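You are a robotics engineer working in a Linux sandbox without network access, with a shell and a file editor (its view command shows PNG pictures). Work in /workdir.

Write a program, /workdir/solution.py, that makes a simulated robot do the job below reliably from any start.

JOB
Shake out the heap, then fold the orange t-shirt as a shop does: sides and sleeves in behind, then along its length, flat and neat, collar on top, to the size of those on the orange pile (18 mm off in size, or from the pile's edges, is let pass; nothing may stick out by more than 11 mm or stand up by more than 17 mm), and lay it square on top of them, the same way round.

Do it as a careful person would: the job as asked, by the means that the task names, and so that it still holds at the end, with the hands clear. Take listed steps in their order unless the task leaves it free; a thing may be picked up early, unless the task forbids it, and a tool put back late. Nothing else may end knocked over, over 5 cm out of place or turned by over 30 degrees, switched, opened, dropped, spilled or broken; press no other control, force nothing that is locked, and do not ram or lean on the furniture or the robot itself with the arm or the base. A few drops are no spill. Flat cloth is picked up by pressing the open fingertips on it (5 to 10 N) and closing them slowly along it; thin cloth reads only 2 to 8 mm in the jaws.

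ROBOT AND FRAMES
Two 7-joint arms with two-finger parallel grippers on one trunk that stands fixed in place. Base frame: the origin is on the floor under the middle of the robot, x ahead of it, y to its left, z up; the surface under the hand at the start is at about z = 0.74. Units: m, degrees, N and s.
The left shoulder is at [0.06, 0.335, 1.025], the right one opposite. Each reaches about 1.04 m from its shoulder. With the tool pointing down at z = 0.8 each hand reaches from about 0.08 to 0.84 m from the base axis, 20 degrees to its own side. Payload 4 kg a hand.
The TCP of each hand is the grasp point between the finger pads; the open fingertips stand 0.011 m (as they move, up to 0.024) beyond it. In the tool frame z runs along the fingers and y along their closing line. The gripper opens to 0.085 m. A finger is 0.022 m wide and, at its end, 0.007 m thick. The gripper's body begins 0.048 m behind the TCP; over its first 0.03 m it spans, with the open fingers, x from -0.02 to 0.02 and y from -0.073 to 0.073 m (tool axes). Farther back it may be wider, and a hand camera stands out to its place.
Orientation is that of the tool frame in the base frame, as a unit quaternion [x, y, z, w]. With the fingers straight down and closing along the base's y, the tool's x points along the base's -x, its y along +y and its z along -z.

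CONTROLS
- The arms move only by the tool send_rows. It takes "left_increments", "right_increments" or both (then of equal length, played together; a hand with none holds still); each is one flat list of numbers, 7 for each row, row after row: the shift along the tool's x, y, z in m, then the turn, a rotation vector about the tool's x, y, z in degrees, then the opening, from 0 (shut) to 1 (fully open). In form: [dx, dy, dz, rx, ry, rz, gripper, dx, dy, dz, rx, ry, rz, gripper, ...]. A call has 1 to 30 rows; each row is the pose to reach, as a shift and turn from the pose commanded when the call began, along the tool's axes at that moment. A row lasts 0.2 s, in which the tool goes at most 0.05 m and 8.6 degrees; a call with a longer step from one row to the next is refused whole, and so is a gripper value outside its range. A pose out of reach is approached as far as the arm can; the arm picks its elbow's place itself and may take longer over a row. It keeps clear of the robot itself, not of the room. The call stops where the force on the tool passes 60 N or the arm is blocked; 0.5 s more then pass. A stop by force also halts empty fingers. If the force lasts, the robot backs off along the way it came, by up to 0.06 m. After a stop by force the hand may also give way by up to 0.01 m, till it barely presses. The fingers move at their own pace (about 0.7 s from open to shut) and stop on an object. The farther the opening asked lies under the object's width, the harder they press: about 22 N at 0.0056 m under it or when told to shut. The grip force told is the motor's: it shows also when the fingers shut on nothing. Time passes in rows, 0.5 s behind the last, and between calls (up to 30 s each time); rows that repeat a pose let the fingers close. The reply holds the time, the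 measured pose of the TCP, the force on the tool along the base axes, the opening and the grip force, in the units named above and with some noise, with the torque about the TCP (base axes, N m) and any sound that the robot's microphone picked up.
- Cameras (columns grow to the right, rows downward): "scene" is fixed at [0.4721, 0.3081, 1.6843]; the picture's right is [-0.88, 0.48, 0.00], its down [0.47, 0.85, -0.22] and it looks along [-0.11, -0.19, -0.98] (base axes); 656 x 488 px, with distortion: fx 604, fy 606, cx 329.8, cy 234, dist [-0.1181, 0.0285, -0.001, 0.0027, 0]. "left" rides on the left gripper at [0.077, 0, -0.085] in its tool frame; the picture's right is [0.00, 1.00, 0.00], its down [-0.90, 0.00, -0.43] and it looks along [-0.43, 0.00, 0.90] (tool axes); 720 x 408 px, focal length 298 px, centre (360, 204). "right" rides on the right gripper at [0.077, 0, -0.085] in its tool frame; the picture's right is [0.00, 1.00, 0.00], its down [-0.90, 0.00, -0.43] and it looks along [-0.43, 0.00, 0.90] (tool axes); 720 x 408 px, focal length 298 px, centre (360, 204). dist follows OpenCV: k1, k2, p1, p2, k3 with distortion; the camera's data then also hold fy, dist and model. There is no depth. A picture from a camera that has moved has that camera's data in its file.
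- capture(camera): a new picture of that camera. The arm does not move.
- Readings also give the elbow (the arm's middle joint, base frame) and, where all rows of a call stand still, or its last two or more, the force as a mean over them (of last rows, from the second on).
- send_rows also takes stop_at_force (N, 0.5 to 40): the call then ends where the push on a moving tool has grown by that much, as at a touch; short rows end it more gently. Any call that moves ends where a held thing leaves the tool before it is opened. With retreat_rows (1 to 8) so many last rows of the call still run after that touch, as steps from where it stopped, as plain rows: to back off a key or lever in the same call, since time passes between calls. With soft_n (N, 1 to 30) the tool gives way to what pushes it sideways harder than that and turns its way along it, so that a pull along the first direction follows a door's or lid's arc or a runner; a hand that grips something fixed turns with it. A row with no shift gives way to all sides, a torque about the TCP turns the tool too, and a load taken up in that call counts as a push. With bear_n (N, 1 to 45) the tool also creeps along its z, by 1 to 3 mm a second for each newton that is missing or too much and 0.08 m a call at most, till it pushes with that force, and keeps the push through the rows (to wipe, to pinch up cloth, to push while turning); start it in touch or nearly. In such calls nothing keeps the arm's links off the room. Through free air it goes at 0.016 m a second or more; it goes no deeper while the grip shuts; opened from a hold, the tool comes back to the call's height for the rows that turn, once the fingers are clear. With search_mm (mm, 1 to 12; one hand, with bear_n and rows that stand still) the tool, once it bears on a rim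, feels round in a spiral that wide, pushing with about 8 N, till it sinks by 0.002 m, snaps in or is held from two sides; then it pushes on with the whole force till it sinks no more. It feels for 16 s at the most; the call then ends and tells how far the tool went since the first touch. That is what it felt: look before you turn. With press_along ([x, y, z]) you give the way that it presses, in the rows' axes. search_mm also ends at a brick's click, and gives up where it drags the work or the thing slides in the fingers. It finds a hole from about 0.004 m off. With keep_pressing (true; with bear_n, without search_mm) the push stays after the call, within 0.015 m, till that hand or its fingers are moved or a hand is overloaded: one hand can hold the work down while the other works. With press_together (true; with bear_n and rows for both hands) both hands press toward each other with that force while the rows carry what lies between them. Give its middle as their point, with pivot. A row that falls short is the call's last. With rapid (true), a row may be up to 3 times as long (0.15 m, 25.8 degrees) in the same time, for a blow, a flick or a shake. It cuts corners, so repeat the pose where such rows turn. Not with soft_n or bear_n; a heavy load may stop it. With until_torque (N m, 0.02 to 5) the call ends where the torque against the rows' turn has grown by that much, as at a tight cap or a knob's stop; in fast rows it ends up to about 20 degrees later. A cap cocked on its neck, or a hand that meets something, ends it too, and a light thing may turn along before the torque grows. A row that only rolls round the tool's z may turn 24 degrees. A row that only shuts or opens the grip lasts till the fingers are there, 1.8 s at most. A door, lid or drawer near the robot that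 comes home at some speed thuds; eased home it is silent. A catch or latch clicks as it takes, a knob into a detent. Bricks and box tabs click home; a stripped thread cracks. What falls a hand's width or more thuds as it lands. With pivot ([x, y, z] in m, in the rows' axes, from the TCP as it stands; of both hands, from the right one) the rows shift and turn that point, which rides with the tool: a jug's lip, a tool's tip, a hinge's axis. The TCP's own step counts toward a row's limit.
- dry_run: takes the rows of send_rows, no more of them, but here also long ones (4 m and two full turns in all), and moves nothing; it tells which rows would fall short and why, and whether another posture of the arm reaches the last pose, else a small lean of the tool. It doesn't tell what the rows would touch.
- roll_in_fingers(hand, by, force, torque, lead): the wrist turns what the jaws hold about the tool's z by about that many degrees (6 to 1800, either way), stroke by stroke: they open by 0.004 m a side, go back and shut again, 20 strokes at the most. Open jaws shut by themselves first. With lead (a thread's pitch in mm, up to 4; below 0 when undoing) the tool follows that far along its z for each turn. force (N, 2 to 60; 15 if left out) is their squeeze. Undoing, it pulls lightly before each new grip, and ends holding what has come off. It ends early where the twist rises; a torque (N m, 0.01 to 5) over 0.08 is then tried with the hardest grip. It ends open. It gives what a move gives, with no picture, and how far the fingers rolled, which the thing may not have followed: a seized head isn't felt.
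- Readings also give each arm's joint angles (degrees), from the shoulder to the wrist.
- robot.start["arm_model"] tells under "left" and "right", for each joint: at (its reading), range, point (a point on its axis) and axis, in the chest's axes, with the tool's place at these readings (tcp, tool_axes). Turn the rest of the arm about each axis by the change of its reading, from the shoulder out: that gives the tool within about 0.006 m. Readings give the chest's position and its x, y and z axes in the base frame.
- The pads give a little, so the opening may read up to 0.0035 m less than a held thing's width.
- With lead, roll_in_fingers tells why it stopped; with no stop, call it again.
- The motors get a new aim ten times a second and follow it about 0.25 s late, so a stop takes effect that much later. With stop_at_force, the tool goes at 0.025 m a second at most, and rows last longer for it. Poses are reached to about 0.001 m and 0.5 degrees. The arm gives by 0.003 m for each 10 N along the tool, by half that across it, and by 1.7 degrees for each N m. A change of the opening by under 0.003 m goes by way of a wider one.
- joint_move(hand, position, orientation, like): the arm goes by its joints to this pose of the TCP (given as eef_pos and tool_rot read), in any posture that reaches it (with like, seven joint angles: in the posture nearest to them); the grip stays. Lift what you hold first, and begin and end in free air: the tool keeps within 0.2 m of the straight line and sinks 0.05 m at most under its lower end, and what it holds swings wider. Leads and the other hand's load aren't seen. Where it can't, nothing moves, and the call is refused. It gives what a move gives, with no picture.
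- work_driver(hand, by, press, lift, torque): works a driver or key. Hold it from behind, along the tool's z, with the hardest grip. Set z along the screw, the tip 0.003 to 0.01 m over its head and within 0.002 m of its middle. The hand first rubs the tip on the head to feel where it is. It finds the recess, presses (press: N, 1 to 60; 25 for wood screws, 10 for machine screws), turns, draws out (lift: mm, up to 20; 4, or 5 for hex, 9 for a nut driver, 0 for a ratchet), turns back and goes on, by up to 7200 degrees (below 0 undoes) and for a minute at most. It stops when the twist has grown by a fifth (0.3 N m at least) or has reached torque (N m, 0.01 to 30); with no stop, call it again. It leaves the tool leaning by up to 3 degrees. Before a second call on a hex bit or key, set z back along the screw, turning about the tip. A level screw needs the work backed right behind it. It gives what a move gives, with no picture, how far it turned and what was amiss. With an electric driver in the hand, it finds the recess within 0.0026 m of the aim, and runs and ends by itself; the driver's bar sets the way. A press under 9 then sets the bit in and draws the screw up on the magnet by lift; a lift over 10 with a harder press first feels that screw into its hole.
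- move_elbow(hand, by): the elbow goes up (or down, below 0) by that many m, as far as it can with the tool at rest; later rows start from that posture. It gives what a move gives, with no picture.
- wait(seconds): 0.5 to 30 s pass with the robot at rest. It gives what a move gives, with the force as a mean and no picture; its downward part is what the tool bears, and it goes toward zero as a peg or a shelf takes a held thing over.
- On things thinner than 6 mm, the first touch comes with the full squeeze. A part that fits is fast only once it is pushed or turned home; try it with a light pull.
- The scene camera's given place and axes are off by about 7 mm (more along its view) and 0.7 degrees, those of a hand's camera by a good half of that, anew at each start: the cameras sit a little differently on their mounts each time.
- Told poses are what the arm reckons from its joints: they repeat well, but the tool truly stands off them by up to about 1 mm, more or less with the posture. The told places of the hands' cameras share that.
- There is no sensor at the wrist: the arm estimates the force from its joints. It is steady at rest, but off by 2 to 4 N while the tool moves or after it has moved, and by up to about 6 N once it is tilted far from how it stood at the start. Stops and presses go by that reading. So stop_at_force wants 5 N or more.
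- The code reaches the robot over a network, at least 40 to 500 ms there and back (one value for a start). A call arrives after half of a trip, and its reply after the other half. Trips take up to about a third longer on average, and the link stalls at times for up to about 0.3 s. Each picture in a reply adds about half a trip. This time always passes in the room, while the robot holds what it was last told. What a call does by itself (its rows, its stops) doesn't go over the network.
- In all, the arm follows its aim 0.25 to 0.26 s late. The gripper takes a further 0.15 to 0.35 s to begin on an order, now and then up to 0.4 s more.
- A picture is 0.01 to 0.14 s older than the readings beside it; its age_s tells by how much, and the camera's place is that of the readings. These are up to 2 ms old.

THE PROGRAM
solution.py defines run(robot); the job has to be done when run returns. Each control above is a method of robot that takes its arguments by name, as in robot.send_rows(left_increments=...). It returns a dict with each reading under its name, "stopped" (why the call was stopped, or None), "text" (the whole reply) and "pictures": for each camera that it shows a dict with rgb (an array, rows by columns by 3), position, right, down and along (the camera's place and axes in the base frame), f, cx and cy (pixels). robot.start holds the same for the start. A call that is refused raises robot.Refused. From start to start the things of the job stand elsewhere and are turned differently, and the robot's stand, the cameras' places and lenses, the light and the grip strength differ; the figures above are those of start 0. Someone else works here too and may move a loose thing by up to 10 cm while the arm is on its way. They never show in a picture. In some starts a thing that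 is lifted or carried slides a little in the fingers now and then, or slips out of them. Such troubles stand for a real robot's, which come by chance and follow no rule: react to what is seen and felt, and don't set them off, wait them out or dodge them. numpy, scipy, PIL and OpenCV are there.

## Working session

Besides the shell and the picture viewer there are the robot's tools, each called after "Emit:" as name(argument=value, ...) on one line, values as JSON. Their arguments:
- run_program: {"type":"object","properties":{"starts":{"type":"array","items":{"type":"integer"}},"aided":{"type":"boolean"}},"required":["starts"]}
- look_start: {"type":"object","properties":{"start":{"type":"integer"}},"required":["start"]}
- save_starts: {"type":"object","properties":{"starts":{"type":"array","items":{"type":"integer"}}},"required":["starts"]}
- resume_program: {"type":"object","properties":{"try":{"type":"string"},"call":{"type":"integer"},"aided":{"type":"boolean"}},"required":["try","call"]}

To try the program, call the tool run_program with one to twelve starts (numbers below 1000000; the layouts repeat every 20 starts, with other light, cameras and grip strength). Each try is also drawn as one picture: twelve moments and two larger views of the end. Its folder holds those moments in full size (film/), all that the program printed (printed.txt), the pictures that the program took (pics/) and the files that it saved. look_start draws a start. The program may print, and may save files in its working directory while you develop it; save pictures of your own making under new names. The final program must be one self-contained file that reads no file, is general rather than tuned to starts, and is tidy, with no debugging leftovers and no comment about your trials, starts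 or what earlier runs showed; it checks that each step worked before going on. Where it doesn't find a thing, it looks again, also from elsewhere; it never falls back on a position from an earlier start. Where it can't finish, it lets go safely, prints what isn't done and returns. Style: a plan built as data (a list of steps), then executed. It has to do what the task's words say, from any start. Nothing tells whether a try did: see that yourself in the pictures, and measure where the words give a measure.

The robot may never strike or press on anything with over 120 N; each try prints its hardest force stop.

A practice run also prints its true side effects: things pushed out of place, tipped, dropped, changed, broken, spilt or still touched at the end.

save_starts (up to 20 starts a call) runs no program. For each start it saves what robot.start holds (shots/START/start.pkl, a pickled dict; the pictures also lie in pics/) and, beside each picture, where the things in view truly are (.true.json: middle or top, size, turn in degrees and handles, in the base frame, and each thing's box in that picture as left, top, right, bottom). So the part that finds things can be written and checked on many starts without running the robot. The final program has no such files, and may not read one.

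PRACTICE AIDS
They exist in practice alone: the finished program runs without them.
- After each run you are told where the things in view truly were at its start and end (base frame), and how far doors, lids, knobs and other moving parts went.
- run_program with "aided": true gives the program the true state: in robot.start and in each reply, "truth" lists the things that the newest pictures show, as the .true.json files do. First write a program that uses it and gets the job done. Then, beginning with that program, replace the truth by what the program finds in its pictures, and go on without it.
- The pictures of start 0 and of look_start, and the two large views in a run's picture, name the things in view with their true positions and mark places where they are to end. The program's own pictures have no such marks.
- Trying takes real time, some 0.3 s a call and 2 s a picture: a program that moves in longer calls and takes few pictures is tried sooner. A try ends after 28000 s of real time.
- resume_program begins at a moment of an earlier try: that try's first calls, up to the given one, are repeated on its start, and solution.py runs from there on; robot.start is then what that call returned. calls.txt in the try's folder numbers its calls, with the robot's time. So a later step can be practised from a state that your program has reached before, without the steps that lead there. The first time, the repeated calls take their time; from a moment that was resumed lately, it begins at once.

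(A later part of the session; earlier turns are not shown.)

```bash
cd /workdir; cp dev/sol_071.py solution.py; cmp solution.py runs/071_start178/solution.py && echo "identical to the tested program"; python3 -m py_compile solution.py && echo compiles; grep -n "open(\|pickle\|truth\|import os\|say(" solution.py; grep -n "  # " solution.py | cut -c1-150; grep -n "print(" solution.py | grep -v shows_print | cut -c1-120
```

```text
identical to the tested program
compiles
656:ROUNDING = 0.006  # what the pile's rounded edges take off the size that is seen
657:MOST_OFF, MOST_OUT, MOST_UP = vec(0.018, 0.011, 0.017) - 0.0015  # the job's limits, less what the camera may err
660:OPEN_SLEEVE = 0.0064  # the least area of a sleeve of which nothing is tucked under
662:REACHING = pointing(AHEAD, 52)  # keeps the wrist back from under a shelf when a hand is both high and far out
687:    # ---- looking
791:    # ---- shaking out
920:    # ---- folding
1071:    # ---- onto the pile
1125:    # ---- checks
1227:            print(f"{action.__name__}: {trouble}.")
1247:        print(f"Not right yet: {step.name}.")
1251:            print("Not done:", "; ".join(step.name for step in PLAN[failed:]))
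1253:    print("The shirt lies folded on the pile.")
```

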